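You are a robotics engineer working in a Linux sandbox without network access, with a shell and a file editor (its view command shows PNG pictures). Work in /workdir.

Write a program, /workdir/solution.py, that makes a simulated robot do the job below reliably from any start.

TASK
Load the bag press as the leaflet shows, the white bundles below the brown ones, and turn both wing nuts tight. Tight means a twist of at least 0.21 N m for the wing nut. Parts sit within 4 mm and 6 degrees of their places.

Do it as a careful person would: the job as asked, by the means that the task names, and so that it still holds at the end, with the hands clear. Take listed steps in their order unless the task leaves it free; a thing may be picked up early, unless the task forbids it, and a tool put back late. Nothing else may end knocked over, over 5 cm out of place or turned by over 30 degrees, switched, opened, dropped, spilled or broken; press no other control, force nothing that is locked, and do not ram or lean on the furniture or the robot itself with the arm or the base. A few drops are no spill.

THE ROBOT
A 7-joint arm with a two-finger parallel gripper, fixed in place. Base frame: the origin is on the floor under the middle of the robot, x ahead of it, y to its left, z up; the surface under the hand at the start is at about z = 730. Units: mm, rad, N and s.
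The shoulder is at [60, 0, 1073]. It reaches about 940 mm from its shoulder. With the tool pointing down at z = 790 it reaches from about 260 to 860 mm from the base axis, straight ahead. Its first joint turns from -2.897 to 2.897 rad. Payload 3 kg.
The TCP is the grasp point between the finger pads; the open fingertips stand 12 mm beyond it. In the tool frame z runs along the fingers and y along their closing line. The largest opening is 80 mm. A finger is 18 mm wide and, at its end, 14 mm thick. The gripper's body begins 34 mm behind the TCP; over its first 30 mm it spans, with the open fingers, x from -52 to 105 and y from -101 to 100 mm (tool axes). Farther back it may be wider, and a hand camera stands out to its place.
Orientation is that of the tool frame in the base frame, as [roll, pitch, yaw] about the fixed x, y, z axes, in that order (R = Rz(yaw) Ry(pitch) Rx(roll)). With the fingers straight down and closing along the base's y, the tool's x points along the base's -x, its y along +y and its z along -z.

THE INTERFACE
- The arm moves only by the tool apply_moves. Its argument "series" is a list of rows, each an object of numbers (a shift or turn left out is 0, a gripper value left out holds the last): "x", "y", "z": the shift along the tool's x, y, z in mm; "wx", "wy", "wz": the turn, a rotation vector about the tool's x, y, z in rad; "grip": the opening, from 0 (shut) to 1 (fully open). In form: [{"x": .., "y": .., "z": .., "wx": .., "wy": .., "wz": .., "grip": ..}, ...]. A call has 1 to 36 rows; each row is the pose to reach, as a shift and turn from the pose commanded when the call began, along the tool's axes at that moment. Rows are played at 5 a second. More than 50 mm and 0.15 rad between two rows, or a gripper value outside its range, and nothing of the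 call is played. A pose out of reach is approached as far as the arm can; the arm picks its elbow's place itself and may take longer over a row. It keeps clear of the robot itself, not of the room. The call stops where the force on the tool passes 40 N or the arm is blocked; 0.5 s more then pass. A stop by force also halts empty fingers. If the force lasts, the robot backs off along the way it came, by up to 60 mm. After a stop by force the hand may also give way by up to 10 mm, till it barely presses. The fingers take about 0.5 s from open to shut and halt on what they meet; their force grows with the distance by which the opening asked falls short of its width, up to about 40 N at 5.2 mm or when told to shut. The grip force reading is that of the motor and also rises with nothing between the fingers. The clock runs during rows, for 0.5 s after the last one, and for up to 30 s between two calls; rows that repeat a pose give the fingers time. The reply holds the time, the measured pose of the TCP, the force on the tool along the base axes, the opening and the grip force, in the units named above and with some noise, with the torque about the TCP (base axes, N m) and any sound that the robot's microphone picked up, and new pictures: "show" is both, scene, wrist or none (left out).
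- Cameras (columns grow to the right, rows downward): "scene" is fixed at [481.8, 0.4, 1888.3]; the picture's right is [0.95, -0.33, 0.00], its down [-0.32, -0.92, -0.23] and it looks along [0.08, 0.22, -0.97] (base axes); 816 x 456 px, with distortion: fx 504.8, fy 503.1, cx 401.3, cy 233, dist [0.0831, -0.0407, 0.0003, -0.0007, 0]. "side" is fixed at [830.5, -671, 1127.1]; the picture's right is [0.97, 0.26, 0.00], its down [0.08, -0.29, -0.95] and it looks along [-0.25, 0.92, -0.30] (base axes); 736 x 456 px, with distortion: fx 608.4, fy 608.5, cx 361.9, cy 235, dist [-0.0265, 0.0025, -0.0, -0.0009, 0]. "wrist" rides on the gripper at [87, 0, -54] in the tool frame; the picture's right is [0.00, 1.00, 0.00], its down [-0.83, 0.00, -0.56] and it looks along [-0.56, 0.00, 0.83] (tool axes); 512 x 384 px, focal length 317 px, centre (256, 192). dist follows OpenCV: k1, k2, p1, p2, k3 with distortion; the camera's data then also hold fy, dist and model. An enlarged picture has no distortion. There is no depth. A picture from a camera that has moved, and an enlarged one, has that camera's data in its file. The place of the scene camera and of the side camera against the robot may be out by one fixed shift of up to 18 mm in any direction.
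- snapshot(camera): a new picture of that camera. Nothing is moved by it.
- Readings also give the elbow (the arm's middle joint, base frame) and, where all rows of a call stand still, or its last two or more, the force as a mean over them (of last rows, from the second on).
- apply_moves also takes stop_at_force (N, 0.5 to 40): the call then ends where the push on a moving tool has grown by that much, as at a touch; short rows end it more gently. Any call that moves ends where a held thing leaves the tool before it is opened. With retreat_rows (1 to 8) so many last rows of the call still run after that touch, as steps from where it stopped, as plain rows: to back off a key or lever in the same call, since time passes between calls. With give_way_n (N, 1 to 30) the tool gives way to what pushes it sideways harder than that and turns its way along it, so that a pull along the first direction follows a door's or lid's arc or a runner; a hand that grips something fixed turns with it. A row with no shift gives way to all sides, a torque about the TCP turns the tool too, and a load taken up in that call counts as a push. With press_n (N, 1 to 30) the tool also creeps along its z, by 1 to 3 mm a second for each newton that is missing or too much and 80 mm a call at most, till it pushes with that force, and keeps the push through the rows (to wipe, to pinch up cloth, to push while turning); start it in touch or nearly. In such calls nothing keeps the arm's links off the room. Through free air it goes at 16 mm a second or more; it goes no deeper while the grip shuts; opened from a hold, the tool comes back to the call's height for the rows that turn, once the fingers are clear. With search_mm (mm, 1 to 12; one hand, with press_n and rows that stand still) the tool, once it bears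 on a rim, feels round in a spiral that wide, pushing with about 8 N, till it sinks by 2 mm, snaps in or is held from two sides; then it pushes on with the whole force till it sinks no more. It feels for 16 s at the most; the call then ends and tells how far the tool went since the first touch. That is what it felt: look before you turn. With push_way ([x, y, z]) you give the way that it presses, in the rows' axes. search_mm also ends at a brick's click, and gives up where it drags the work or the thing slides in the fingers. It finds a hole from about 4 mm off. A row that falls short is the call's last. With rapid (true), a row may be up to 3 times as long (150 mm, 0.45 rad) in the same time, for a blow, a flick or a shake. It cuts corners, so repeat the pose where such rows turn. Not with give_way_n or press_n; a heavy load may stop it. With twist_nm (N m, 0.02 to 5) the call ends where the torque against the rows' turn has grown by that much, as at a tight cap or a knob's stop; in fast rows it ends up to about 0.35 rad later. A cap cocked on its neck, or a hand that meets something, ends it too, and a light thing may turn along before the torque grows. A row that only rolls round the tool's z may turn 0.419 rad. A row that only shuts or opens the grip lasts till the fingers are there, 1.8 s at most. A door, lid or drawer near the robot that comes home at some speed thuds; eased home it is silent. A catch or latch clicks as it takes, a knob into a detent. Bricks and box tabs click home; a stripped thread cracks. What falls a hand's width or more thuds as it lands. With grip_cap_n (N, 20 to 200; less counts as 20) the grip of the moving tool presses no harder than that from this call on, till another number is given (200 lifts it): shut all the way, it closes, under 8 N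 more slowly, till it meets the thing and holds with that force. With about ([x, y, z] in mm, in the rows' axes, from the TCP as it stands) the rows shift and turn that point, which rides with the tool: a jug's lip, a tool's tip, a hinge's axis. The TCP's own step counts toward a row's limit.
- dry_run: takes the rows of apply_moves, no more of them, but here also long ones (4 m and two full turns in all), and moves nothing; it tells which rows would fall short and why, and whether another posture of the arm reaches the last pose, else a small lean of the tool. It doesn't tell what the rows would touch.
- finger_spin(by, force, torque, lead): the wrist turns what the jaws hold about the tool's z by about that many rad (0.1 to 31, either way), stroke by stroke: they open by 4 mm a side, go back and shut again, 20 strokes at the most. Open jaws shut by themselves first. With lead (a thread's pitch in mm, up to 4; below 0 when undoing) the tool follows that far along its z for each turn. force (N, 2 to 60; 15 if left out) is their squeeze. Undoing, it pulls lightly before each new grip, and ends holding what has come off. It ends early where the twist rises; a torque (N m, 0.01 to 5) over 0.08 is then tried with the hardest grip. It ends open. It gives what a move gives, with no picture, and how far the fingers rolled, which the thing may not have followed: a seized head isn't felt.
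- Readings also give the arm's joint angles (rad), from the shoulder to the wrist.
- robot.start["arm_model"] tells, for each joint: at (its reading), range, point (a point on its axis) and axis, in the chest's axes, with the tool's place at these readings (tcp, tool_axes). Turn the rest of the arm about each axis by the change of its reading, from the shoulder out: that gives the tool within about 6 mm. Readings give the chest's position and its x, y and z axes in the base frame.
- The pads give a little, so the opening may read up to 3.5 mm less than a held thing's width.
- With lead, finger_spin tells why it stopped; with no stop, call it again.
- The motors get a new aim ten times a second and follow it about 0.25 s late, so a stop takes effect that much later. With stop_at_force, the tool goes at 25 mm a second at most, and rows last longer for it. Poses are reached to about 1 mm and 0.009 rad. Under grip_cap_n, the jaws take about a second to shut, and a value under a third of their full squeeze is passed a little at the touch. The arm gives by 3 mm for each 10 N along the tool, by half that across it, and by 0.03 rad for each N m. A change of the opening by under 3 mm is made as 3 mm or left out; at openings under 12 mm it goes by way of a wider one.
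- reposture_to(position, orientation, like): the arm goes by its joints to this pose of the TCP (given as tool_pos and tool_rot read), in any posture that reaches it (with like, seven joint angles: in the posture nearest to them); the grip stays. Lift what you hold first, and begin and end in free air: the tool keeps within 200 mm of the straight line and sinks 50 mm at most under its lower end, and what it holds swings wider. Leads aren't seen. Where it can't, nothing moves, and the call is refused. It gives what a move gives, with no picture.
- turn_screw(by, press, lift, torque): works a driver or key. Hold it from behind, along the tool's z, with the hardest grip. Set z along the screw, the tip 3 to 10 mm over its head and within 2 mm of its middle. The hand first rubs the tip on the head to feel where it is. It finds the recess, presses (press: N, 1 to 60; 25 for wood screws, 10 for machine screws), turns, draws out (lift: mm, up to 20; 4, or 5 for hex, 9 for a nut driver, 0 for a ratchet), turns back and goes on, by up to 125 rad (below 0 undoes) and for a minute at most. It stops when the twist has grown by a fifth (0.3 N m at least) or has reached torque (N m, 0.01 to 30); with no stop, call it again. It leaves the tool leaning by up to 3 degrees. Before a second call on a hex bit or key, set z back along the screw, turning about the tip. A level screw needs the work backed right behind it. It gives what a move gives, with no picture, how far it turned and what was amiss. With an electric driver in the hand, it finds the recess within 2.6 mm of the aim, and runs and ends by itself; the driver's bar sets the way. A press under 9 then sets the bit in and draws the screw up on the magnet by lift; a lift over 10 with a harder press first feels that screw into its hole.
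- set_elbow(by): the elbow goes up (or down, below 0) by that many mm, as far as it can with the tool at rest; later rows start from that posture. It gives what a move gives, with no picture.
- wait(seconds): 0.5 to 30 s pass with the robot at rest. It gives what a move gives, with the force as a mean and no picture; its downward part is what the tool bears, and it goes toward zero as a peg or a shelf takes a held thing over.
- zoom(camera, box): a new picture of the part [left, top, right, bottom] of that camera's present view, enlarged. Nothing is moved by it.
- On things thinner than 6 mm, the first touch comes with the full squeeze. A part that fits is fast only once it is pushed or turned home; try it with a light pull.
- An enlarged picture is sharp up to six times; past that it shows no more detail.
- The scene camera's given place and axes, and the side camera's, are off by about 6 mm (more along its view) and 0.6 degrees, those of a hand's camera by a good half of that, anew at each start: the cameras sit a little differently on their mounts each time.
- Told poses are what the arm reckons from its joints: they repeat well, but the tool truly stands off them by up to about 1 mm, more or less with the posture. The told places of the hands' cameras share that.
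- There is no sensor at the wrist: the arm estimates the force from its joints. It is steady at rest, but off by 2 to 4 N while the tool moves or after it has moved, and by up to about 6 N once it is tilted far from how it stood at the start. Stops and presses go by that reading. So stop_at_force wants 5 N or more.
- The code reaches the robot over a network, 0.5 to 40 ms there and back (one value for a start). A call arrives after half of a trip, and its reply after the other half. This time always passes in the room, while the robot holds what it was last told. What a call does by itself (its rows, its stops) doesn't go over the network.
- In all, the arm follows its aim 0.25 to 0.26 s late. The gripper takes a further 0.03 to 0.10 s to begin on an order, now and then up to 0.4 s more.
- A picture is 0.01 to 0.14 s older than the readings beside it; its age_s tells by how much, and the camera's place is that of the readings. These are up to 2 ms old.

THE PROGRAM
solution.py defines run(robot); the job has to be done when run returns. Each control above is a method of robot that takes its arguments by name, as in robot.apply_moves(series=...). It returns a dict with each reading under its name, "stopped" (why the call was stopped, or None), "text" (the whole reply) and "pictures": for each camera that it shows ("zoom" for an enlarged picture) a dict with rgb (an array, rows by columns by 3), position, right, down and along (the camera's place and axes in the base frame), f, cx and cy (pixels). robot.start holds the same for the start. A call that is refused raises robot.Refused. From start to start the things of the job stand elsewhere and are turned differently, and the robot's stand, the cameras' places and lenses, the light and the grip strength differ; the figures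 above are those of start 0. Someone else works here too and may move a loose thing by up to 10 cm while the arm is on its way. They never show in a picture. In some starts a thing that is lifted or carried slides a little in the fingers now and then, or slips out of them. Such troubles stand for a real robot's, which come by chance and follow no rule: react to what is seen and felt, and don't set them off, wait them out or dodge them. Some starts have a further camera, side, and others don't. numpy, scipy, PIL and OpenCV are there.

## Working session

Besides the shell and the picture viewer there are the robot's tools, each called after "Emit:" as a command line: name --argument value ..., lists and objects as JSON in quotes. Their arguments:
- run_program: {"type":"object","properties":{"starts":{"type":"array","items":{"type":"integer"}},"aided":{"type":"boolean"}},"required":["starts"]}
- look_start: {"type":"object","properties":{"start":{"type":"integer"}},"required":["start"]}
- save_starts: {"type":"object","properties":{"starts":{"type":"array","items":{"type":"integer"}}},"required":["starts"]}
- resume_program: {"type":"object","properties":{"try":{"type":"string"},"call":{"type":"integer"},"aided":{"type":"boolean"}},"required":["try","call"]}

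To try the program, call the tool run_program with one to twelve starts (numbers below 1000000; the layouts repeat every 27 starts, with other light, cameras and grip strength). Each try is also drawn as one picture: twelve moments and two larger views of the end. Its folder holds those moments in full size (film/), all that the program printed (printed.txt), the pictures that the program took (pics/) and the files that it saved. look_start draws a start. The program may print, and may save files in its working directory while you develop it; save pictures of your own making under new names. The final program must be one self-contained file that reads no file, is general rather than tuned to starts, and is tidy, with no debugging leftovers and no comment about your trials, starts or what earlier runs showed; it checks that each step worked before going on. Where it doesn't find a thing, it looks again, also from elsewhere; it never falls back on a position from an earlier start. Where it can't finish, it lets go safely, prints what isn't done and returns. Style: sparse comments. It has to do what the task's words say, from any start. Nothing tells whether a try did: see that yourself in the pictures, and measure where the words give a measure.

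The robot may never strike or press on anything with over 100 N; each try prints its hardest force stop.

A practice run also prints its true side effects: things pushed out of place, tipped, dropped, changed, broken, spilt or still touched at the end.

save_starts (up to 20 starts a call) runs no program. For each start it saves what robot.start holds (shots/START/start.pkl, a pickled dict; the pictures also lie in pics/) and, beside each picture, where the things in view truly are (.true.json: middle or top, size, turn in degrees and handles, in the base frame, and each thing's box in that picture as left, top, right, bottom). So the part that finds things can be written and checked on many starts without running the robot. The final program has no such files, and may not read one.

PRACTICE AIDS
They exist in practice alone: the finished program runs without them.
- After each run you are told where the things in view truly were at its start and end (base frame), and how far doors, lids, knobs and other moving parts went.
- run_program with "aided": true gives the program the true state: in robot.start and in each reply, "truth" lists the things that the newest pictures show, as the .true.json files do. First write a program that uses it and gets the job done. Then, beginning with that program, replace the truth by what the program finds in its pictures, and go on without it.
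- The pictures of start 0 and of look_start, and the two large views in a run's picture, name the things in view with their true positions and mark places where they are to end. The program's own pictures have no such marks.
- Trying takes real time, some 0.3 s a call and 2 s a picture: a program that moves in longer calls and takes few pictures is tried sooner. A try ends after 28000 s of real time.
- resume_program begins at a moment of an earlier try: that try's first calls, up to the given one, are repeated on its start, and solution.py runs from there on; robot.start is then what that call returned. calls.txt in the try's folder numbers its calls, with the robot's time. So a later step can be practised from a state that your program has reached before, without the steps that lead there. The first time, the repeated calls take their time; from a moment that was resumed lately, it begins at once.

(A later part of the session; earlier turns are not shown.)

Emit:
run_program --starts '[47,52,51,60,61,62,63,64,65,66,67,68]' --aided true

```text
start 47: the program ran to its end; ended at 1357 s after 832 calls; force stops 3, the hardest at 46 N; side effects: bp board2 was dropped, not set down; bp bundle0 was dropped, not set down; bp bundle1 was dropped, not set down; picture: runs/037_start47/film.png
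truly, at the start (base frame, mm): press bed middle [414.0, 337.0, 801.0], turned -40.0 degrees; white bag bundle middle [157.0, 487.0, 738.0], turned 41.0 degrees; press board middle [549.0, 192.0, 735.0], turned 38.0 degrees; white bag bundle middle [338.0, 220.0, 738.0], turned -52.0 degrees; press board middle [632.0, 148.0, 735.0], turned 45.0 degrees; brown bag bundle middle [209.0, 417.0, 738.0], turned 51.0 degrees; press board middle [730.0, 110.0, 735.0], turned -142.0 degrees; brown bag bundle middle [56.0, 622.0, 738.0], turned 142.0 degrees; press beam middle [576.0, 440.0, 741.0], turned -46.0 degrees; washer middle [271.0, 585.0, 748.0], turned -39.0 degrees; washer middle [314.0, 551.0, 748.0], turned -39.0 degrees; wing nut middle [240.0, 637.0, 747.0], turned 31.0 degrees; wing nut middle [363.0, 634.0, 739.0], turned 7.0 degrees
truly, at the end (base frame, mm): press bed middle [414.0, 337.0, 801.0], turned -40.0 degrees; white bag bundle middle [410.0, 335.0, 778.0], turned -37.0 degrees; press board middle [463.0, 194.0, 735.0], turned 138.0 degrees; white bag bundle middle [414.0, 338.0, 752.0], turned -40.0 degrees; press board middle [413.0, 338.0, 765.0], turned 140.0 degrees; brown bag bundle middle [413.0, 338.0, 804.0], turned -40.0 degrees; press board middle [414.0, 339.0, 791.0], turned -40.0 degrees; brown bag bundle middle [56.0, 622.0, 738.0], turned 142.0 degrees; press beam middle [576.0, 440.0, 741.0], turned -46.0 degrees; washer middle [271.0, 585.0, 748.0], turned -39.0 degrees; washer middle [314.0, 551.0, 748.0], turned -39.0 degrees; wing nut middle [240.0, 637.0, 747.0], turned 31.0 degrees; wing nut middle [363.0, 634.0, 739.0], turned 7.0 degrees
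Stopped at layer 6 (board): the hand met something over the board. Not done: layer 6 (board), layer 7 (brown bundle), layer 8 (beam).
calls 831 troubles: lay_slab the white bundle slipped out | lay_slab the white bundle slipped out | lay_slab the board slipped out | take the hand met something over the board | take the hand met something over the board | lay_slab the board slipped out | after_fall the brown bundle has been shifted | set_down row 9: the held thing left the tool | drag the hand met something over the board | drag the hand met something over the board | drag the hand met something over the board | drag the hand met something over th

start 52: the program ran to its end; ended at 1126 s after 685 calls; force stops 0; side effects: bp bundle0 was dropped, not set down; bp board2 was dropped, not set down; bp bundle2 was dropped, not set down; bp board0 was dropped, not set down; picture: runs/037_start52/film.png
truly, at the start (base frame, mm): press bed middle [529.0, 331.0, 801.0], turned -50.0 degrees; white bag bundle middle [277.0, 469.0, 738.0], turned 47.0 degrees; press board middle [675.0, 180.0, 735.0], turned -128.0 degrees; white bag bundle middle [432.0, 233.0, 738.0], turned -35.0 degrees; press board middle [741.0, 58.0, 735.0], turned 67.0 degrees; brown bag bundle middle [364.0, 434.0, 738.0], turned 41.0 degrees; press board middle [906.0, -14.0, 735.0], turned -134.0 degrees; brown bag bundle middle [214.0, 570.0, 738.0], turned 31.0 degrees; press beam middle [637.0, 485.0, 741.0], turned 166.0 degrees; washer middle [397.0, 587.0, 748.0], turned -48.0 degrees; washer middle [434.0, 546.0, 748.0], turned -48.0 degrees; wing nut middle [541.0, 672.0, 739.0], turned 165.0 degrees; wing nut middle [463.0, 662.0, 739.0], turned 44.0 degrees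; washer rest middle [384.0, 601.0, 738.0], turned -48.0 degrees
truly, at the end (base frame, mm): press bed middle [529.0, 331.0, 801.0], turned -50.0 degrees; white bag bundle middle [529.0, 330.0, 778.0], turned -50.0 degrees; press board middle [529.0, 331.0, 791.0], turned -50.0 degrees; white bag bundle middle [530.0, 331.0, 752.0], turned -51.0 degrees; press board middle [530.0, 331.0, 765.0], turned 130.0 degrees; brown bag bundle middle [530.0, 330.0, 804.0], turned -51.0 degrees; press board middle [528.0, 331.0, 817.0], turned -50.0 degrees; brown bag bundle middle [529.0, 332.0, 830.0], turned -50.0 degrees; press beam middle [529.0, 331.0, 849.0], turned 130.0 degrees; washer middle [397.0, 587.0, 748.0], turned -48.0 degrees; washer middle [434.0, 546.0, 748.0], turned -48.0 degrees; wing nut middle [541.0, 672.0, 739.0], turned 165.0 degrees; wing nut middle [463.0, 662.0, 739.0], turned 44.0 degrees
calls 684 troubles: lay_slab the white bundle slipped out | lay_slab the board slipped out | lay_slab the brown bundle slipped out | lay_slab the board slipped out | after_fall the brown bundle has been shifted | set_down something lies where the brown bundle was to go

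start 51: the program ran to its end; ended at 1042 s after 634 calls; force stops 2, the hardest at 266 N; side effects: bp bundle1 was dropped, not set down; bp board2 was dropped, not set down; bp board0 was dropped, not set down; picture: runs/037_start51/film.png
truly, at the start (base frame, mm): press bed middle [552.0, 347.0, 801.0], turned -41.0 degrees; white bag bundle middle [289.0, 520.0, 738.0], turned -27.0 degrees; press board middle [693.0, 196.0, 735.0], turned -141.0 degrees; white bag bundle middle [460.0, 247.0, 738.0], turned -74.0 degrees; press board middle [746.0, 124.0, 735.0], turned 45.0 degrees; brown bag bundle middle [366.0, 726.0, 738.0], turned 140.0 degrees; press board middle [820.0, 0.0, 735.0], turned -151.0 degrees; brown bag bundle middle [192.0, 697.0, 738.0], turned -116.0 degrees; press beam middle [626.0, 433.0, 741.0], turned -46.0 degrees; washer middle [406.0, 557.0, 748.0], turned -49.0 degrees; washer middle [442.0, 516.0, 748.0], turned -49.0 degrees; wing nut middle [546.0, 641.0, 739.0], turned -90.0 degrees; wing nut middle [659.0, 528.0, 739.0], turned 172.0 degrees
truly, at the end (base frame, mm): press bed middle [554.0, 348.0, 801.0], turned -42.0 degrees; white bag bundle middle [553.0, 348.0, 778.0], turned -41.0 degrees; press board middle [554.0, 347.0, 816.0], turned 138.0 degrees; white bag bundle middle [556.0, 347.0, 752.0], turned -41.0 degrees; press board middle [554.0, 349.0, 765.0], turned 138.0 degrees; brown bag bundle middle [555.0, 347.0, 829.0], turned 138.0 degrees; press board middle [555.0, 348.0, 791.0], turned 138.0 degrees; brown bag bundle middle [554.0, 349.0, 804.0], turned 139.0 degrees; press beam middle [554.0, 347.0, 848.0], turned -41.0 degrees; washer middle [406.0, 557.0, 748.0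], turned -49.0 degrees; washer middle [442.0, 516.0, 748.0], turned -49.0 degrees; wing nut middle [546.0, 641.0, 739.0], turned -90.0 degrees; wing nut middle [667.0, 538.0, 739.0], turned 170.0 degrees
calls 633 troubles: lay_slab the white bundle slipped out | clear_fallen there is no room to get at the white bundle | lay_slab the board slipped out | lay_slab the board slipped out

start 60: the program ran to its end; ended at 1256 s after 730 calls; force stops 3, the hardest at 40 N; side effects: none; picture: runs/037_start60/film.png
truly, at the start (base frame, mm): press bed middle [511.0, 425.0, 801.0], turned -40.0 degrees; white bag bundle middle [246.0, 573.0, 738.0], turned 47.0 degrees; press board middle [627.0, 262.0, 735.0], turned 47.0 degrees; white bag bundle middle [411.0, 340.0, 738.0], turned -60.0 degrees; press board middle [711.0, 230.0, 735.0], turned 45.0 degrees; brown bag bundle middle [309.0, 505.0, 738.0], turned 47.0 degrees; press board middle [846.0, 135.0, 735.0], turned -97.0 degrees; brown bag bundle middle [128.0, 649.0, 738.0], turned -16.0 degrees; press beam middle [455.0, 749.0, 741.0], turned -42.0 degrees; washer middle [358.0, 715.0, 748.0], turned -36.0 degrees; washer middle [403.0, 683.0, 748.0], turned -36.0 degrees; wing nut middle [186.0, 727.0, 739.0], turned -139.0 degrees; wing nut middle [416.0, 597.0, 739.0], turned -32.0 degrees
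truly, at the end (base frame, mm): press bed middle [511.0, 425.0, 801.0], turned -40.0 degrees; white bag bundle middle [512.0, 424.0, 778.0], turned -40.0 degrees; press board middle [513.0, 425.0, 791.0], turned -40.0 degrees; white bag bundle middle [512.0, 425.0, 752.0], turned -40.0 degrees; press board middle [512.0, 425.0, 765.0], turned 140.0 degrees; brown bag bundle middle [510.0, 426.0, 804.0], turned -39.0 degrees; press board middle [511.0, 424.0, 817.0], turned -39.0 degrees; brown bag bundle middle [510.0, 426.0, 830.0], turned -40.0 degrees; press beam middle [512.0, 424.0, 849.0], turned -40.0 degrees; washer middle [358.0, 715.0, 748.0], turned -36.0 degrees; washer middle [403.0, 683.0, 748.0], turned -36.0 degrees; wing nut middle [186.0, 727.0, 739.0], turned -139.0 degrees; wing nut middle [416.0, 597.0, 739.0], turned -32.0 degrees
calls 729 troubles: lay_slab the board slipped out | after_fall the white bundle has been shifted | lay_slab the brown bundle slipped out | clear_fallen the fallen brown bundle can't be laid flat | check the brown bundle isn't where it was

start 61: the program ran to its end; ended at 919 s after 511 calls; force stops 18, the hardest at 62 N; side effects: none; picture: runs/037_start61/film.png
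truly, at the start (base frame, mm): press bed middle [543.0, -53.0, 801.0], turned -83.0 degrees; white bag bundle middle [459.0, 240.0, 738.0], turned 1.0 degrees; press board middle [511.0, -251.0, 735.0], turned 2.0 degrees; white bag bundle middle [403.0, -46.0, 738.0], turned 96.0 degrees; press board middle [485.0, -334.0, 735.0], turned 1.0 degrees; brown bag bundle middle [486.0, 163.0, 738.0], turned -3.0 degrees; press board middle [602.0, -463.0, 735.0], turned 174.0 degrees; brown bag bundle middle [428.0, 320.0, 738.0], turned 4.0 degrees; press beam middle [665.0, -13.0, 741.0], turned 87.0 degrees; washer middle [637.0, 238.0, 748.0], turned -95.0 degrees; washer middle [632.0, 183.0, 748.0], turned -95.0 degrees; wing nut middle [548.0, 391.0, 739.0], turned -92.0 degrees; wing nut middle [389.0, 408.0, 739.0], turned 41.0 degrees; washer rest middle [638.0, 258.0, 738.0], turned -95.0 degrees
truly, at the end (base frame, mm): press bed middle [543.0, -53.0, 801.0], turned -83.0 degrees; white bag bundle middle [402.0, 243.0, 738.0], turned 1.0 degrees; press board middle [511.0, -251.0, 735.0], turned 2.0 degrees; white bag bundle middle [542.0, -53.0, 752.0], turned 97.0 degrees; press board middle [543.0, -53.0, 765.0], turned 97.0 degrees; brown bag bundle middle [486.0, 163.0, 738.0], turned -3.0 degrees; press board middle [602.0, -463.0, 735.0], turned 174.0 degrees; brown bag bundle middle [428.0, 320.0, 738.0], turned 4.0 degrees; press beam middle [712.0, -8.0, 741.0], turned 97.0 degrees; washer middle [637.0, 238.0, 748.0], turned -95.0 degrees; washer middle [632.0, 183.0, 748.0], turned -95.0 degrees; wing nut middle [548.0, 391.0, 739.0], turned -92.0 degrees; wing nut middle [389.0, 408.0, 739.0], turned 41.0 degrees
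Stopped at layer 3 (white bundle): stopped in row 13: the force on the tool passed its limit at 40 N (the readings are from after the stop); the commanded pose is now the measured one. Not done: layer 3 (white bundle), layer 4 (board), layer 5 (brown bundle), layer 6 (board), layer 7 (brown bundle), layer 8 (beam).
calls 510 troubles: lay_slab the white bundle slipped out | lay_slab the board slipped out | check the white bundle isn't where it was | measure_slab row 13: the force on the tool passed its limit  | stud_tip row 3: the force on the tool passed its limit at 52 | measure_slab row 11: the force on the tool passed its limit  | measure_slab row 13: the force on the tool passed its limit  | stud_tip row 2: the force on the tool passed its limit at 40 | measure_slab row 13: the force on the tool passed its limit  | measu

start 62: the program ran to its end; ended at 1385 s after 822 calls; force stops 0; side effects: bp board1 was dropped, not set down; bp bundle0 was dropped, not set down; bp bundle1 was dropped, not set down; picture: runs/037_start62/film.png
truly, at the start (base frame, mm): press bed middle [403.0, 346.0, 801.0], turned -53.0 degrees; white bag bundle middle [137.0, 476.0, 738.0], turned 57.0 degrees; press board middle [529.0, 165.0, 735.0], turned 41.0 degrees; white bag bundle middle [292.0, 284.0, 738.0], turned -36.0 degrees; press board middle [686.0, 161.0, 735.0], turned 45.0 degrees; brown bag bundle middle [216.0, 428.0, 738.0], turned 46.0 degrees; press board middle [682.0, 33.0, 735.0], turned 53.0 degrees; brown bag bundle middle [63.0, 680.0, 738.0], turned -86.0 degrees; press beam middle [527.0, 453.0, 741.0], turned -34.0 degrees; washer middle [272.0, 583.0, 748.0], turned -45.0 degrees; washer middle [311.0, 544.0, 748.0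], turned -45.0 degrees; wing nut middle [382.0, 542.0, 739.0], turned 132.0 degrees; wing nut middle [343.0, 729.0, 739.0], turned -107.0 degrees; washer rest middle [258.0, 598.0, 738.0], turned -45.0 degrees
truly, at the end (base frame, mm): press bed middle [402.0, 345.0, 801.0], turned -52.0 degrees; white bag bundle middle [401.0, 345.0, 778.0], turned 127.0 degrees; press board middle [401.0, 345.0, 765.0], turned 128.0 degrees; white bag bundle middle [402.0, 344.0, 752.0], turned -52.0 degrees; press board middle [500.0, 344.0, 735.0], turned 129.0 degrees; brown bag bundle middle [402.0, 346.0, 804.0], turned -52.0 degrees; press board middle [401.0, 346.0, 791.0], turned 128.0 degrees; brown bag bundle middle [63.0, 680.0, 738.0], turned -86.0 degrees; press beam middle [529.0, 456.0, 741.0], turned -36.0 degrees; washer middle [272.0, 584.0, 748.0], turned -45.0 degrees; washer middle [310.0, 547.0, 748.0], turned -45.0 degrees; wing nut middle [382.0, 542.0, 739.0], turned 132.0 degrees; wing nut middle [343.0, 729.0, 739.0], turned -107.0 degrees
Stopped at layer 6 (board): there is no room to get at the board. Not done: layer 6 (board), layer 7 (brown bundle), layer 8 (beam).
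calls 821 troubles: lay_slab the white bundle slipped out | set_down something lies where the white bundle was to go | set_down something lies where the white bundle was to go | lay_slab the white bundle slipped out | lay_slab the board slipped out | after_fall the white bundle has been shifted | pick there is no room to get at the board | pick there is no room to get at the board | pick there is no room to get at the board | pick there is no room to get at the board | pick there is no room to get at the board | pi

start 63: the program ran to its end; ended at 2634 s after 1343 calls; force stops 0; side effects: bp bundle0 was dropped, not set down; bp bundle2 was dropped, not set down; bp board2 was dropped, not set down; bp board0 was dropped, not set down; picture: runs/037_start63/film.png
truly, at the start (base frame, mm): press bed middle [449.0, 385.0, 801.0], turned -40.0 degrees; white bag bundle middle [154.0, 588.0, 738.0], turned -39.0 degrees; press board middle [626.0, 267.0, 735.0], turned 47.0 degrees; white bag bundle middle [356.0, 319.0, 738.0], turned 126.0 degrees; press board middle [694.0, 183.0, 735.0], turned 36.0 degrees; brown bag bundle middle [249.0, 491.0, 738.0], turned 43.0 degrees; press board middle [849.0, 118.0, 735.0], turned 64.0 degrees; brown bag bundle middle [127.0, 751.0, 738.0], turned -55.0 degrees; press beam middle [574.0, 542.0, 741.0], turned -47.0 degrees; washer middle [343.0, 654.0, 748.0], turned -45.0 degrees; washer middle [382.0, 615.0, 748.0], turned -45.0 degrees; wing nut middle [419.0, 643.0, 739.0], turned 22.0 degrees; wing nut middle [413.0, 733.0, 739.0], turned 62.0 degrees
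truly, at the end (base frame, mm): press bed middle [449.0, 385.0, 801.0], turned -40.0 degrees; white bag bundle middle [450.0, 384.0, 778.0], turned 140.0 degrees; press board middle [448.0, 385.0, 765.0], turned 140.0 degrees; white bag bundle middle [450.0, 383.0, 752.0], turned 141.0 degrees; press board middle [450.0, 384.0, 791.0], turned 140.0 degrees; brown bag bundle middle [261.0, 576.0, 738.0], turned 41.0 degrees; press board middle [449.0, 386.0, 817.0], turned 140.0 degrees; brown bag bundle middle [449.0, 385.0, 804.0], turned -40.0 degrees; press beam middle [575.0, 544.0, 741.0], turned -45.0 degrees; washer middle [343.0, 654.0, 748.0], turned -45.0 degrees; washer middle [382.0, 615.0, 748.0], turned -45.0 degrees; wing nut middle [419.0, 643.0, 739.0], turned 22.0 degrees; wing nut middle [413.0, 733.0, 739.0], turned 62.0 degrees
Stopped at layer 7 (brown bundle): no brown bundle is to be found. Not done: layer 7 (brown bundle), layer 8 (beam).
calls 1342 troubles: check the board isn't where it was | lay_slab the board slipped out | clear_fallen the fallen board can't be laid flat | lay_slab the white bundle slipped out | lay_slab the board slipped out | take the hand met something over the board | take the hand met something over the board | take the hand met something over the board | lay_slab the brown bundle slipped out | lay_slab no brown bundle is to be found | lay_slab no brown bundle is to be found | lay_slab no brown bundle is to be found

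start 64: the program ran to its end; ended at 1045 s after 594 calls; force stops 0; side effects: bp bundle0 was dropped, not set down; bp bundle1 was dropped, not set down; bp board1 was dropped, not set down; picture: runs/037_start64/film.png
truly, at the start (base frame, mm): press bed middle [488.0, 410.0, 801.0], turned -49.0 degrees; white bag bundle middle [269.0, 600.0, 738.0], turned 44.0 degrees; press board middle [659.0, 289.0, 735.0], turned 42.0 degrees; white bag bundle middle [375.0, 355.0, 738.0], turned 136.0 degrees; press board middle [675.0, 194.0, 735.0], turned 45.0 degrees; brown bag bundle middle [257.0, 478.0, 738.0], turned 47.0 degrees; press board middle [769.0, 23.0, 735.0], turned -77.0 degrees; brown bag bundle middle [98.0, 640.0, 738.0], turned -95.0 degrees; press beam middle [567.0, 496.0, 741.0], turned -47.0 degrees; washer middle [401.0, 690.0, 748.0], turned -51.0 degrees; washer middle [435.0, 647.0, 748.0], turned -51.0 degrees; wing nut middle [232.0, 701.0, 739.0], turned 175.0 degrees; wing nut middle [581.0, 600.0, 739.0], turned 67.0 degrees; washer rest middle [388.0, 706.0, 738.0], turned -51.0 degrees
truly, at the end (base frame, mm): press bed middle [488.0, 410.0, 801.0], turned -49.0 degrees; white bag bundle middle [442.0, 431.0, 797.0], turned -21.0 degrees; press board middle [678.0, 269.0, 735.0], turned 35.0 degrees; white bag bundle middle [489.0, 411.0, 752.0], turned 131.0 degrees; press board middle [488.0, 409.0, 765.0], turned 131.0 degrees; brown bag bundle middle [257.0, 478.0, 738.0], turned 47.0 degrees; press board middle [769.0, 23.0, 735.0], turned -77.0 degrees; brown bag bundle middle [98.0, 640.0, 738.0], turned -95.0 degrees; press beam middle [611.0, 536.0, 741.0], turned -46.0 degrees; washer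 middle [401.0, 690.0, 748.0], turned -51.0 degrees; washer middle [435.0, 647.0, 748.0], turned -51.0 degrees; wing nut middle [232.0, 701.0, 739.0], turned 175.0 degrees; wing nut middle [596.0, 615.0, 738.0], turned 60.0 degrees
Stopped at layer 3 (white bundle): no place to look at the white bundle from. Not done: layer 3 (white bundle), layer 4 (board), layer 5 (brown bundle), layer 6 (board), layer 7 (brown bundle), layer 8 (beam).
calls 593 troubles: lay_slab the white bundle slipped out | lay_slab the board slipped out | after_fall the white bundle has been shifted | lay_slab the white bundle slipped out | measure_slab no place to look at the white bundle from | measure_slab no place to look at the white bundle from | measure_slab no place to look at the white bundle from | measure_slab no place to look at the white bundle from | measure_slab no place to look at the white bundle from | measure_slab no place to look at the white bundle from

start 65: the program ran to its end; ended at 1591 s after 875 calls; force stops 1, the hardest at 40 N; side effects: bp beam was dropped, not set down; bp bundle2 was dropped, not set down; bp bundle1 was dropped, not set down; bp bundle0 was dropped, not set down; picture: runs/037_start65/film.png
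truly, at the start (base frame, mm): press bed middle [676.0, -27.0, 801.0], turned -96.0 degrees; white bag bundle middle [840.0, 232.0, 738.0], turned 92.0 degrees; press board middle [706.0, -258.0, 735.0], turned -1.0 degrees; white bag bundle middle [555.0, 34.0, 738.0], turned -103.0 degrees; press board middle [665.0, -340.0, 735.0], turned 0.0 degrees; brown bag bundle middle [601.0, 230.0, 738.0], turned 11.0 degrees; press board middle [646.0, -519.0, 735.0], turned -76.0 degrees; brown bag bundle middle [617.0, 346.0, 738.0], turned 4.0 degrees; press beam middle [804.0, -62.0, 741.0], turned -93.0 degrees; washer middle [754.0, 240.0, 748.0], turned -87.0 degrees; washer middle [757.0, 185.0, 748.0], turned -87.0 degrees; wing nut middle [583.0, 426.0, 739.0], turned 119.0 degrees; wing nut middle [820.0, 425.0, 739.0], turned 134.0 degrees; washer rest middle [753.0, 260.0, 738.0], turned -87.0 degrees
truly, at the end (base frame, mm): 
Stopped at layer 8 (beam): there is no room to get at the brown bundle. Not done: layer 8 (beam).
calls 874 troubles: lay_slab the white bundle slipped out | lay_slab the white bundle slipped out | clear_fallen there is no room to get at the white bundle | pick there is no room to get at the white bundle | lay_slab the brown bundle slipped out | lay_slab the beam slipped out | after_fall the brown bundle has been shifted | pick there is no room to get at the brown bundle | pick there is no room to get at the brown bundle | pick there is no room to get at the brown bundle | pick there is no room to get at the br

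start 66: the program ran to its end; ended at 703 s after 406 calls; force stops 0; side effects: none; picture: runs/037_start66/film.png
truly, at the start (base frame, mm): press bed middle [535.0, 412.0, 801.0], turned -44.0 degrees; white bag bundle middle [550.0, 701.0, 738.0], turned -9.0 degrees; press board middle [637.0, 233.0, 735.0], turned 43.0 degrees; white bag bundle middle [400.0, 345.0, 738.0], turned 122.0 degrees; press board middle [704.0, 170.0, 735.0], turned 42.0 degrees; brown bag bundle middle [339.0, 483.0, 738.0], turned 42.0 degrees; press board middle [822.0, 30.0, 735.0], turned 5.0 degrees; brown bag bundle middle [171.0, 641.0, 738.0], turned 43.0 degrees; press beam middle [652.0, 478.0, 741.0], turned -43.0 degrees; washer middle [429.0, 639.0, 748.0], turned -45.0 degrees; washer middle [467.0, 600.0, 748.0], turned -45.0 degrees; wing nut middle [309.0, 606.0, 739.0], turned 85.0 degrees; wing nut middle [227.0, 496.0, 739.0], turned 143.0 degrees
truly, at the end (base frame, mm): press bed middle [535.0, 412.0, 801.0], turned -44.0 degrees; white bag bundle middle [550.0, 701.0, 738.0], turned -9.0 degrees; press board middle [464.0, 305.0, 735.0], turned -43.0 degrees; white bag bundle middle [580.0, 471.0, 738.0], turned 136.0 degrees; press board middle [704.0, 170.0, 735.0], turned 42.0 degrees; brown bag bundle middle [339.0, 483.0, 738.0], turned 42.0 degrees; press board middle [822.0, 30.0, 735.0], turned 5.0 degrees; brown bag bundle middle [171.0, 641.0, 738.0], turned 43.0 degrees; press beam middle [640.0, 550.0, 741.0], turned -43.0 degrees; washer middle [429.0, 639.0, 748.0], turned -45.0 degrees; washer middle [467.0, 600.0, 748.0], turned -45.0 degrees; wing nut middle [309.0, 606.0, 739.0], turned 85.0 degrees;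 wing nut middle [227.0, 496.0, 739.0], turned 143.0 degrees
Stopped at layer 2 (board): there is no room to get at the white bundle. Not done: layer 2 (board), layer 3 (white bundle), layer 4 (board), layer 5 (brown bundle), layer 6 (board), layer 7 (brown bundle), layer 8 (beam).
calls 405 troubles: lay_slab the white bundle slipped out | lay_slab the board slipped out | after_fall the white bundle has been shifted | pick there is no room to get at the white bundle | pick there is no room to get at the white bundle | pick there is no room to get at the white bundle | pick there is no room to get at the white bundle | pick there is no room to get at the white bundle | pick there is no room to get at the white bundle | pick there is no room to get at the white bundle | pick there is no room t

start 67: the program ran to its end; ended at 1031 s after 640 calls; force stops 0; side effects: none; picture: runs/037_start67/film.png
truly, at the start (base frame, mm): press bed middle [402.0, 498.0, 801.0], turned -40.0 degrees; white bag bundle middle [135.0, 611.0, 738.0], turned 47.0 degrees; press board middle [558.0, 340.0, 735.0], turned 40.0 degrees; white bag bundle middle [357.0, 371.0, 738.0], turned 133.0 degrees; press board middle [603.0, 259.0, 735.0], turned 45.0 degrees; brown bag bundle middle [193.0, 552.0, 738.0], turned 49.0 degrees; press board middle [808.0, 234.0, 735.0], turned -94.0 degrees; brown bag bundle middle [-10.0, 771.0, 738.0], turned 0.0 degrees; press beam middle [522.0, 583.0, 741.0], turned -61.0 degrees; washer middle [272.0, 725.0, 748.0], turned -45.0 degrees; washer middle [311.0, 686.0, 748.0], turned -45.0 degrees; wing nut middle [383.0, 736.0, 739.0], turned -138.0 degrees; wing nut middle [38.0, 631.0, 739.0], turned 109.0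 degrees; washer rest middle [258.0, 739.0, 738.0], turned -45.0 degrees
truly, at the end (base frame, mm): press bed middle [402.0, 498.0, 801.0], turned -40.0 degrees; white bag bundle middle [134.0, 613.0, 738.0], turned 48.0 degrees; press board middle [368.0, 436.0, 756.0], turned 51.0 degrees; white bag bundle middle [401.0, 513.0, 752.0], turned 141.0 degrees; press board middle [603.0, 259.0, 735.0], turned 45.0 degrees; brown bag bundle middle [193.0, 552.0, 738.0], turned 49.0 degrees; press board middle [808.0, 234.0, 735.0], turned -94.0 degrees; brown bag bundle middle [-10.0, 771.0, 738.0], turned 0.0 degrees; press beam middle [522.0, 583.0, 741.0], turned -61.0 degrees; washer middle [272.0, 725.0, 748.0], turned -45.0 degrees; washer middle [311.0, 686.0, 748.0], turned -45.0 degrees; wing nut middle [383.0, 736.0, 739.0], turned -138.0 degrees; wing nut middle [38.0, 631.0, 739.0], turned 109.0 degrees
Stopped at layer 2 (board): the white bundle doesn't go down. Not done: layer 2 (board), layer 3 (white bundle), layer 4 (board), layer 5 (brown bundle), layer 6 (board), layer 7 (brown bundle), layer 8 (beam).
calls 639 troubles: lay_slab the white bundle slipped out | lay_slab the board slipped out | after_fall the white bundle has been shifted | lay_slab the white bundle doesn't go down | lay_slab the white bundle doesn't go down | lay_slab the white bundle doesn't go down | lay_slab the white bundle doesn't go down | lay_slab the white bundle doesn't go down | lay_slab the white bundle doesn't go down | lay_slab the white bundle doesn't go down | lay_slab the white bundle doesn't go down | lay_slab the white bundle do

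start 68: the program ran to its end; ended at 1306 s after 796 calls; force stops 1, the hardest at 40 N; side effects: bp bundle1 was dropped, not set down; bp bundle0 was dropped, not set down; bp bundle2 was dropped, not set down; bp board2 was dropped, not set down; picture: runs/037_start68/film.png
truly, at the start (base frame, mm): press bed middle [462.0, 445.0, 801.0], turned -55.0 degrees; white bag bundle middle [183.0, 568.0, 738.0], turned 47.0 degrees; press board middle [688.0, 389.0, 735.0], turned 45.0 degrees; white bag bundle middle [359.0, 345.0, 738.0], turned -63.0 degrees; press board middle [656.0, 238.0, 735.0], turned 48.0 degrees; brown bag bundle middle [253.0, 523.0, 738.0], turned 49.0 degrees; press board middle [838.0, 158.0, 735.0], turned 32.0 degrees; brown bag bundle middle [98.0, 637.0, 738.0], turned -107.0 degrees; press beam middle [446.0, 725.0, 741.0], turned -45.0 degrees; washer middle [312.0, 681.0, 748.0], turned -55.0 degrees; washer middle [343.0, 636.0, 748.0], turned -55.0 degrees; wing nut middle [139.0, 798.0, 739.0], turned -3.0 degrees; wing nut middle [272.0, 763.0, 747.0], turned -147.0 degrees; washer rest middle [300.0, 697.0, 738.0], turned -55.0 degrees
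truly, at the end (base frame, mm): press bed middle [462.0, 445.0, 801.0], turned -55.0 degrees; white bag bundle middle [462.0, 445.0, 778.0], turned -55.0 degrees; press board middle [462.0, 445.0, 791.0], turned 125.0 degrees; white bag bundle middle [460.0, 446.0, 752.0], turned -55.0 degrees; press board middle [461.0, 446.0, 765.0], turned 125.0 degrees; brown bag bundle middle [463.0, 444.0, 804.0], turned -55.0 degrees; press board middle [463.0, 445.0, 817.0], turned -55.0 degrees; brown bag bundle middle [461.0, 445.0, 830.0], turned 125.0 degrees; press beam middle [463.0, 444.0, 849.0], turned -55.0 degrees; washer middle [312.0, 681.0, 748.0], turned -55.0 degrees; washer middle [343.0, 636.0, 748.0], turned -55.0 degrees; wing nut middle [139.0, 798.0, 739.0], turned -3.0 degrees; wing nut middle [272.0, 763.0, 747.0], turned -147.0 degrees
calls 795 troubles: lay_slab the white bundle slipped out | lay_slab the white bundle slipped out | lay_slab the board slipped out | after_fall the brown bundle has been shifted | lay_slab the brown bundle slipped out
```

```bash
cd /workdir && for s in 51 47 60 65 68; do echo "== $s"; dev/lg 037_start$s '.' 165 | grep -v "truth held" | grep -B4 -A2 "^STOP.*force" | head -24; done
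```

```text
== 51
. truth [289.0, 520.0, 738.0] yaw -27.0 tilt 0 [557.0, 346.0, 752.0] yaw -44.0 tilt 0
< fallen_slab white bundle<557.7 344.1 742.4 135.7/0.0/0.6>0.80
> pull_down white bundle<557.7 344.1 742.4 135.7/0.0/0.6>0.80 <557.8 344.3 770.4 h0.7/0.0> [38.0, 46.4, 0.0] #77
= lower 767.38 6 -> False <558.2 344.8 771.3 h0.6/0.1> F [0.3, -0.6, 2.5] T -0.02 op 0.00 3: the force on the tool chang
STOP #83 stopped in row 16: the force on the tool passed its limit at 40 N (the readings are from after the stop); the commanded pose is now the measured one
> fallen_slab white bundle [595.8, 390.6, 730.0] #84
. find_fallen white bundle<592.7 385.1 738.6 134.0/1.4/19.9>0.82 white bundle<748.8 512.4 758.4 137.4/-0.4/61.7>0.53 white bundle<637.7 339.0 739.9 134.1/1.6/18.1>0.
. truth [289.0, 520.0, 738.0] yaw -27.0 tilt 0 [593.0, 388.0, 748.0] yaw -46.0 tilt 17
< fallen_slab white bundle<592.8 385.2 737.6 133.9/1.4/19.6>0.85
> pull_down white bundle<592.8 385.2 737.6 133.9/1.4/19.6>0.85 <596.4 389.2 764.7 h133.9/0.0> [40.3, 44.5, 0.0] #106
= lower 761.71 6 -> True <596.8 388.5 762.4 h133.7/0.1> F [0.6, -0.7, -0.2] T -0.14 op 0.00 
STOP #111 stopped in row 4: the force on the tool passed its limit at 266 N (the readings are from after the stop); the commanded pose is now the measured one
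> fallen_slab white bundle [633.1, 429.7, 730.0] #112
. find_fallen white bundle<597.4 390.5 737.6 133.7/1.6/15.7>0.80 white bundle<509.8 332.6 755.2 -40.0/-2.0/61.1>0.60 white bundle<780.7 488.0 759.4 137.0/0.3/69.7>0.
== 47
< measure_slab white bundle<265.8 339.6 730.0 132.4>0.69
= drag white bundle<265.8 339.6 730.0 132.4>0.69 -> [<265.8 339.6 758.0 h-167.6/0.0> [[10.3, -6.2, 0.0] [14.3, -22.7, 0.0]]]
> drag white bundle<265.8 339.6 730.0 132.4>0.69 <265.8 339.6 758.0 h-167.6/0.0> [[10.3, -6.2, 0.0] [14.3, -22.7, 0.0]] #113
= lower 755.00 6 -> False <265.8 339.6 757.7 h-167.6/0.0> F [0.9, 0.5, 2.3] T 0.18 op 0.30 2: the force on the tool chang
STOP #119 stopped in row 2: the force on the tool passed its limit at 40 N (the readings are from after the stop); the commanded pose is now the measured one
> measure_slab white bundle<265.7 339.5 730.0 132.4>0.69 #120
= slabs_in . [265.7, 339.5, 730.0] -> [white bundle<264.0 340.5 730.0 132.4>0.65 rest<527.7 173.7 730.0 38.4>0.78]
< measure_slab white bundle<264.0 340.5 730.0 132.4>0.65
= drag white bundle<264.0 340.5 730.0 132.4>0.65 -> [<264.0 340.5 758.0 h-167.6/0.0> [[10.3, -6.2, 0.0] [14.4, -22.6, 0.0]]]
> drag white bundle<264.0 340.5 730.0 132.4>0.65 <264.0 340.5 758.0 h-167.6/0.0> [[10.3, -6.2, 0.0] [14.4, -22.6, 0.0]] #123
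= lower 755.00 6 -> False <263.6 341.2 757.9 h-167.7/0.0> F [-0.3, -0.8, 2.3] T 0.07 op 0.00 2: the force on the tool chang
STOP #127 stopped in row 2: the force on the tool passed its limit at 40 N (the readings are from after the stop); the commanded pose is now the measured one
> measure_slab white bundle<263.2 341.0 730.0 132.4>0.65 #128
= slabs_in . [263.2, 341.0, 730.0] -> [white bundle<264.3 338.9 730.0 132.4>0.66 rest<528.7 172.9 730.0 37.6>0.80]
== 60
> hold_over [<511.6 425.0 744.0 140.3> <511.6 425.0 744.0 -39.7>] 4 #259
= settle <543.2 398.8 889.3 h140.3/-0.3> <543.8 398.9 888.8 h140.4/-0.1>
< hold_over <543.2 398.8 757.3 h140.3/-0.3>
= lower 755.33 8 -> True <543.2 398.9 757.2 h140.4/-0.2> F [1.3, -1.4, 3.1] T 0.03 op 47.60 
STOP #268 stopped in row 1: the force on the tool passed its limit at 40 N (the readings are from after the stop); the commanded pose is now the measured one
= grip 68 -> 67.60 <543.3 398.8 756.3 h140.4/-0.2> F [-0.1, -0.7, 2.0] T -0.01 op 67.60 1: the force on the tool passe
> slab_laid #269
== 65
. truth [753.0, 51.0, 745.0] yaw 86.0 tilt 17 [676.0, -27.0, 752.0] yaw 85.0 tilt 0
< fallen_slab white bundle<750.9 50.4 736.0 86.2/0.6/16.1>0.84
> pull_down white bundle<750.9 50.4 736.0 86.2/0.6/16.1>0.84 <751.6 54.5 765.3 h-48.8/-15.0> [52.9, 28.3, 0.0] #219
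= lower 762.33 6 -> False <752.0 54.7 769.9 h-48.6/-15.3> F [-2.0, -2.1, -1.0] T -0.12 op 0.00 3: the force on the tool chang
STOP #225 stopped in row 8: the force on the tool passed its limit at 40 N (the readings are from after the stop); the commanded pose is now the measured one
> fallen_slab white bundle [803.8, 78.7, 730.0] #226
. find_fallen white bundle<760.0 53.7 727.9 84.2/0.5/-1.5>0.76 white bundle<922.5 -37.6 757.8 91.3/1.6/58.7>0.57 white bundle<946.3 25.5 762.0 -87.6/-0.2/100.0>0.53 
== 68
< measure_slab beam<444.8 724.8 730.0 135.3>0.90
= drag beam<444.8 724.8 730.0 135.3>0.90 -> [<447.9 724.9 766.7 h0.3/25.0> [[-5.6, -10.6, 0.0] [-11.3, -21.2, 0.0] [-16.9, -31.8, 0.0]]]
> drag beam<444.8 724.8 730.0 135.3>0.90 <447.9 724.9 766.7 h0.3/25.0> [[-5.6, -10.6, 0.0] [-11.3, -21.2, 0.0] [-16.9, -31.8, 0.0]] #743
= lower 763.68 6 -> False <448.0 725.1 767.0 h0.3/25.1> F [-1.0, -0.7, 1.3] T 0.22 op 0.00 2: the force on the tool chang
STOP #747 stopped in row 8: the force on the tool passed its limit at 40 N (the readings are from after the stop); the commanded pose is now the measured one
> measure_slab beam<428.2 696.6 730.0 135.3>0.90 #748
= slabs_in . [428.2, 696.6, 730.0] -> [rest<300.6 698.0 730.0 124.5>0.65]
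```

```bash
cd /workdir && dev/lg 037_start61 '.' 175 | grep -v -e "truth held" -e "fit_stud" | sed -n '/check the white bundle/,$p' | head -34; echo; for f in runs/03[1-7]_*/log.txt; do awk -v f=$f '/^ *> drag/{k=$3; sub(/<.*/,"",k); match($0,/ h-?[0-9.]+\/-?[0-9.]+>/); p=substr($0,RSTART,RLENGTH); sub(/.*\//,"",p); n=3; s=0} n>0{ if($0~/STOP/) s=1; n--; if(n==0) print k,p,s}' $f; done | sort | uniq -c
```

```text
!! check the white bundle isn't where it was
> recover #326
= grip 80 -> 79.50 <480.2 239.8 925.1 h-179.7/0.0> F [-0.9, -0.3, 0.3] T -0.06 op 79.50 
> slab_laid #328
= stud_tip -1 1.70 -> [557.3, -160.1, 872.0]
= stud_tip 1 1.70 -> [529.7, 54.4, 872.0]
= find_studs <543.5 -52.9 730.0 97.3>
= top_slab white bundle -> white bundle<541.3 -31.7 770.0 97.4>0.00
< slab_laid False
> lay_slab #337
= slabs_in . [480.0, 240.1, 730.0] -> [brown bundle<428.1 320.2 730.0 3.1>0.67 brown bundle<485.9 162.6 730.0 176.9>0.79 rest<639.2 258.1 730.0 84.8>0.81]
= look_around [480.0, 240.1, 730.0] metal<357.5 -446.5 730.0 0.0>0.18 metal<390.0 402.6 730.0 0.0>0.47 metal<548.8 393.9 730.0 0.0>0.44 metal<643.8 240.1 730.0 0.0>0.34 metal<
> measure_slab white bundle<460.5 239.5 730.0 0.6>0.69 #341
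= slabs_in . [460.5, 239.5, 730.0] -> [brown bundle<485.8 163.7 730.0 176.6>0.58 rest<638.8 258.1 730.0 85.0>0.87]
= slabs_in . [460.5, 239.5, 730.0] -> [brown bundle<429.8 319.0 730.0 4.0>0.60]
= read_scene . leaflet<807.7 68.9 730.0 -87.2>0.99 board<510.4 -250.4 730.0 1.7>0.92 brown bundle<488.6 158.4 730.0 -0.2>0.90 board<598.6 -461.8 730.0 173.4>0.90 brown bundle<
> measure_slab white bundle<-45.9 655.7 730.0 99.0>0.62 #352
= slabs_in . [-45.9, 655.7, 730.0] -> []
STOP #356 stopped in row 13: the force on the tool passed its limit at 40 N (the readings are from after the stop); the commanded pose is now the measured one
!! measure_slab stopped in row 13: the force on the tool passed its limit at 40 N (the readings are from after the stop); the commanded pose is now the measured one
> recover #356
= grip 80 -> 79.50 <-42.0 650.6 925.2 h2.2/-0.1> F [-1.6, -4.6, 2.8] T 0.05 op 79.50 
> slab_laid #357
STOP #358 stopped in row 3: the force on the tool passed its limit at 52 N (the readings are from after the stop); the commanded pose is now the measured one
!! stud_tip stopped in row 3: the force on the tool passed its limit at 52 N (the readings are from after the stop); the commanded pose is now the measured one
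> lay_slab #358
= slabs_in . [-42.2, 650.8, 730.0] -> []
= look_around [-42.2, 650.8, 730.0] metal<551.7 388.9 730.0 0.0>0.48 metal<393.7 400.9 730.0 0.0>0.48 metal<683.7 -77.1 730.0 0.0>0.21
> measure_slab white bundle<-45.9 655.7 730.0 99.0>0.62 #361
= slabs_in . [-45.9, 655.7, 730.0] -> []
STOP #364 stopped in row 11: the force on the tool passed its limit at 40 N (the readings are from after the stop); the commanded pose is now the measured one
!! measure_slab stopped in row 11: the force on the tool passed its limit at 40 N (the readings are from after the stop); the commanded pose is now the measured one
> recover #364
= grip 80 -> 79.50 <-44.7 648.8 924.5 h-11.5/0.3> F [-1.4, -1.0, -0.6] T 0.14 op 79.50 

      1 beam -25.0> 0
     18 beam 0.0> 0
      7 beam 15.0> 0
      7 beam 25.0> 0
      1 beam 25.0> 1
      8 board -25.0> 0
     24 board 0.0> 0
      1 board 15.0> 0
      4 board 25.0> 0
      6 brown 0.0> 0
      3 brown 15.0> 0
      3 brown 25.0> 0
      1 white -25.0> 0
     10 white 0.0> 0
      1 white 0.0> 1
      1 white 15.0> 0
      3 white 25.0> 0
```

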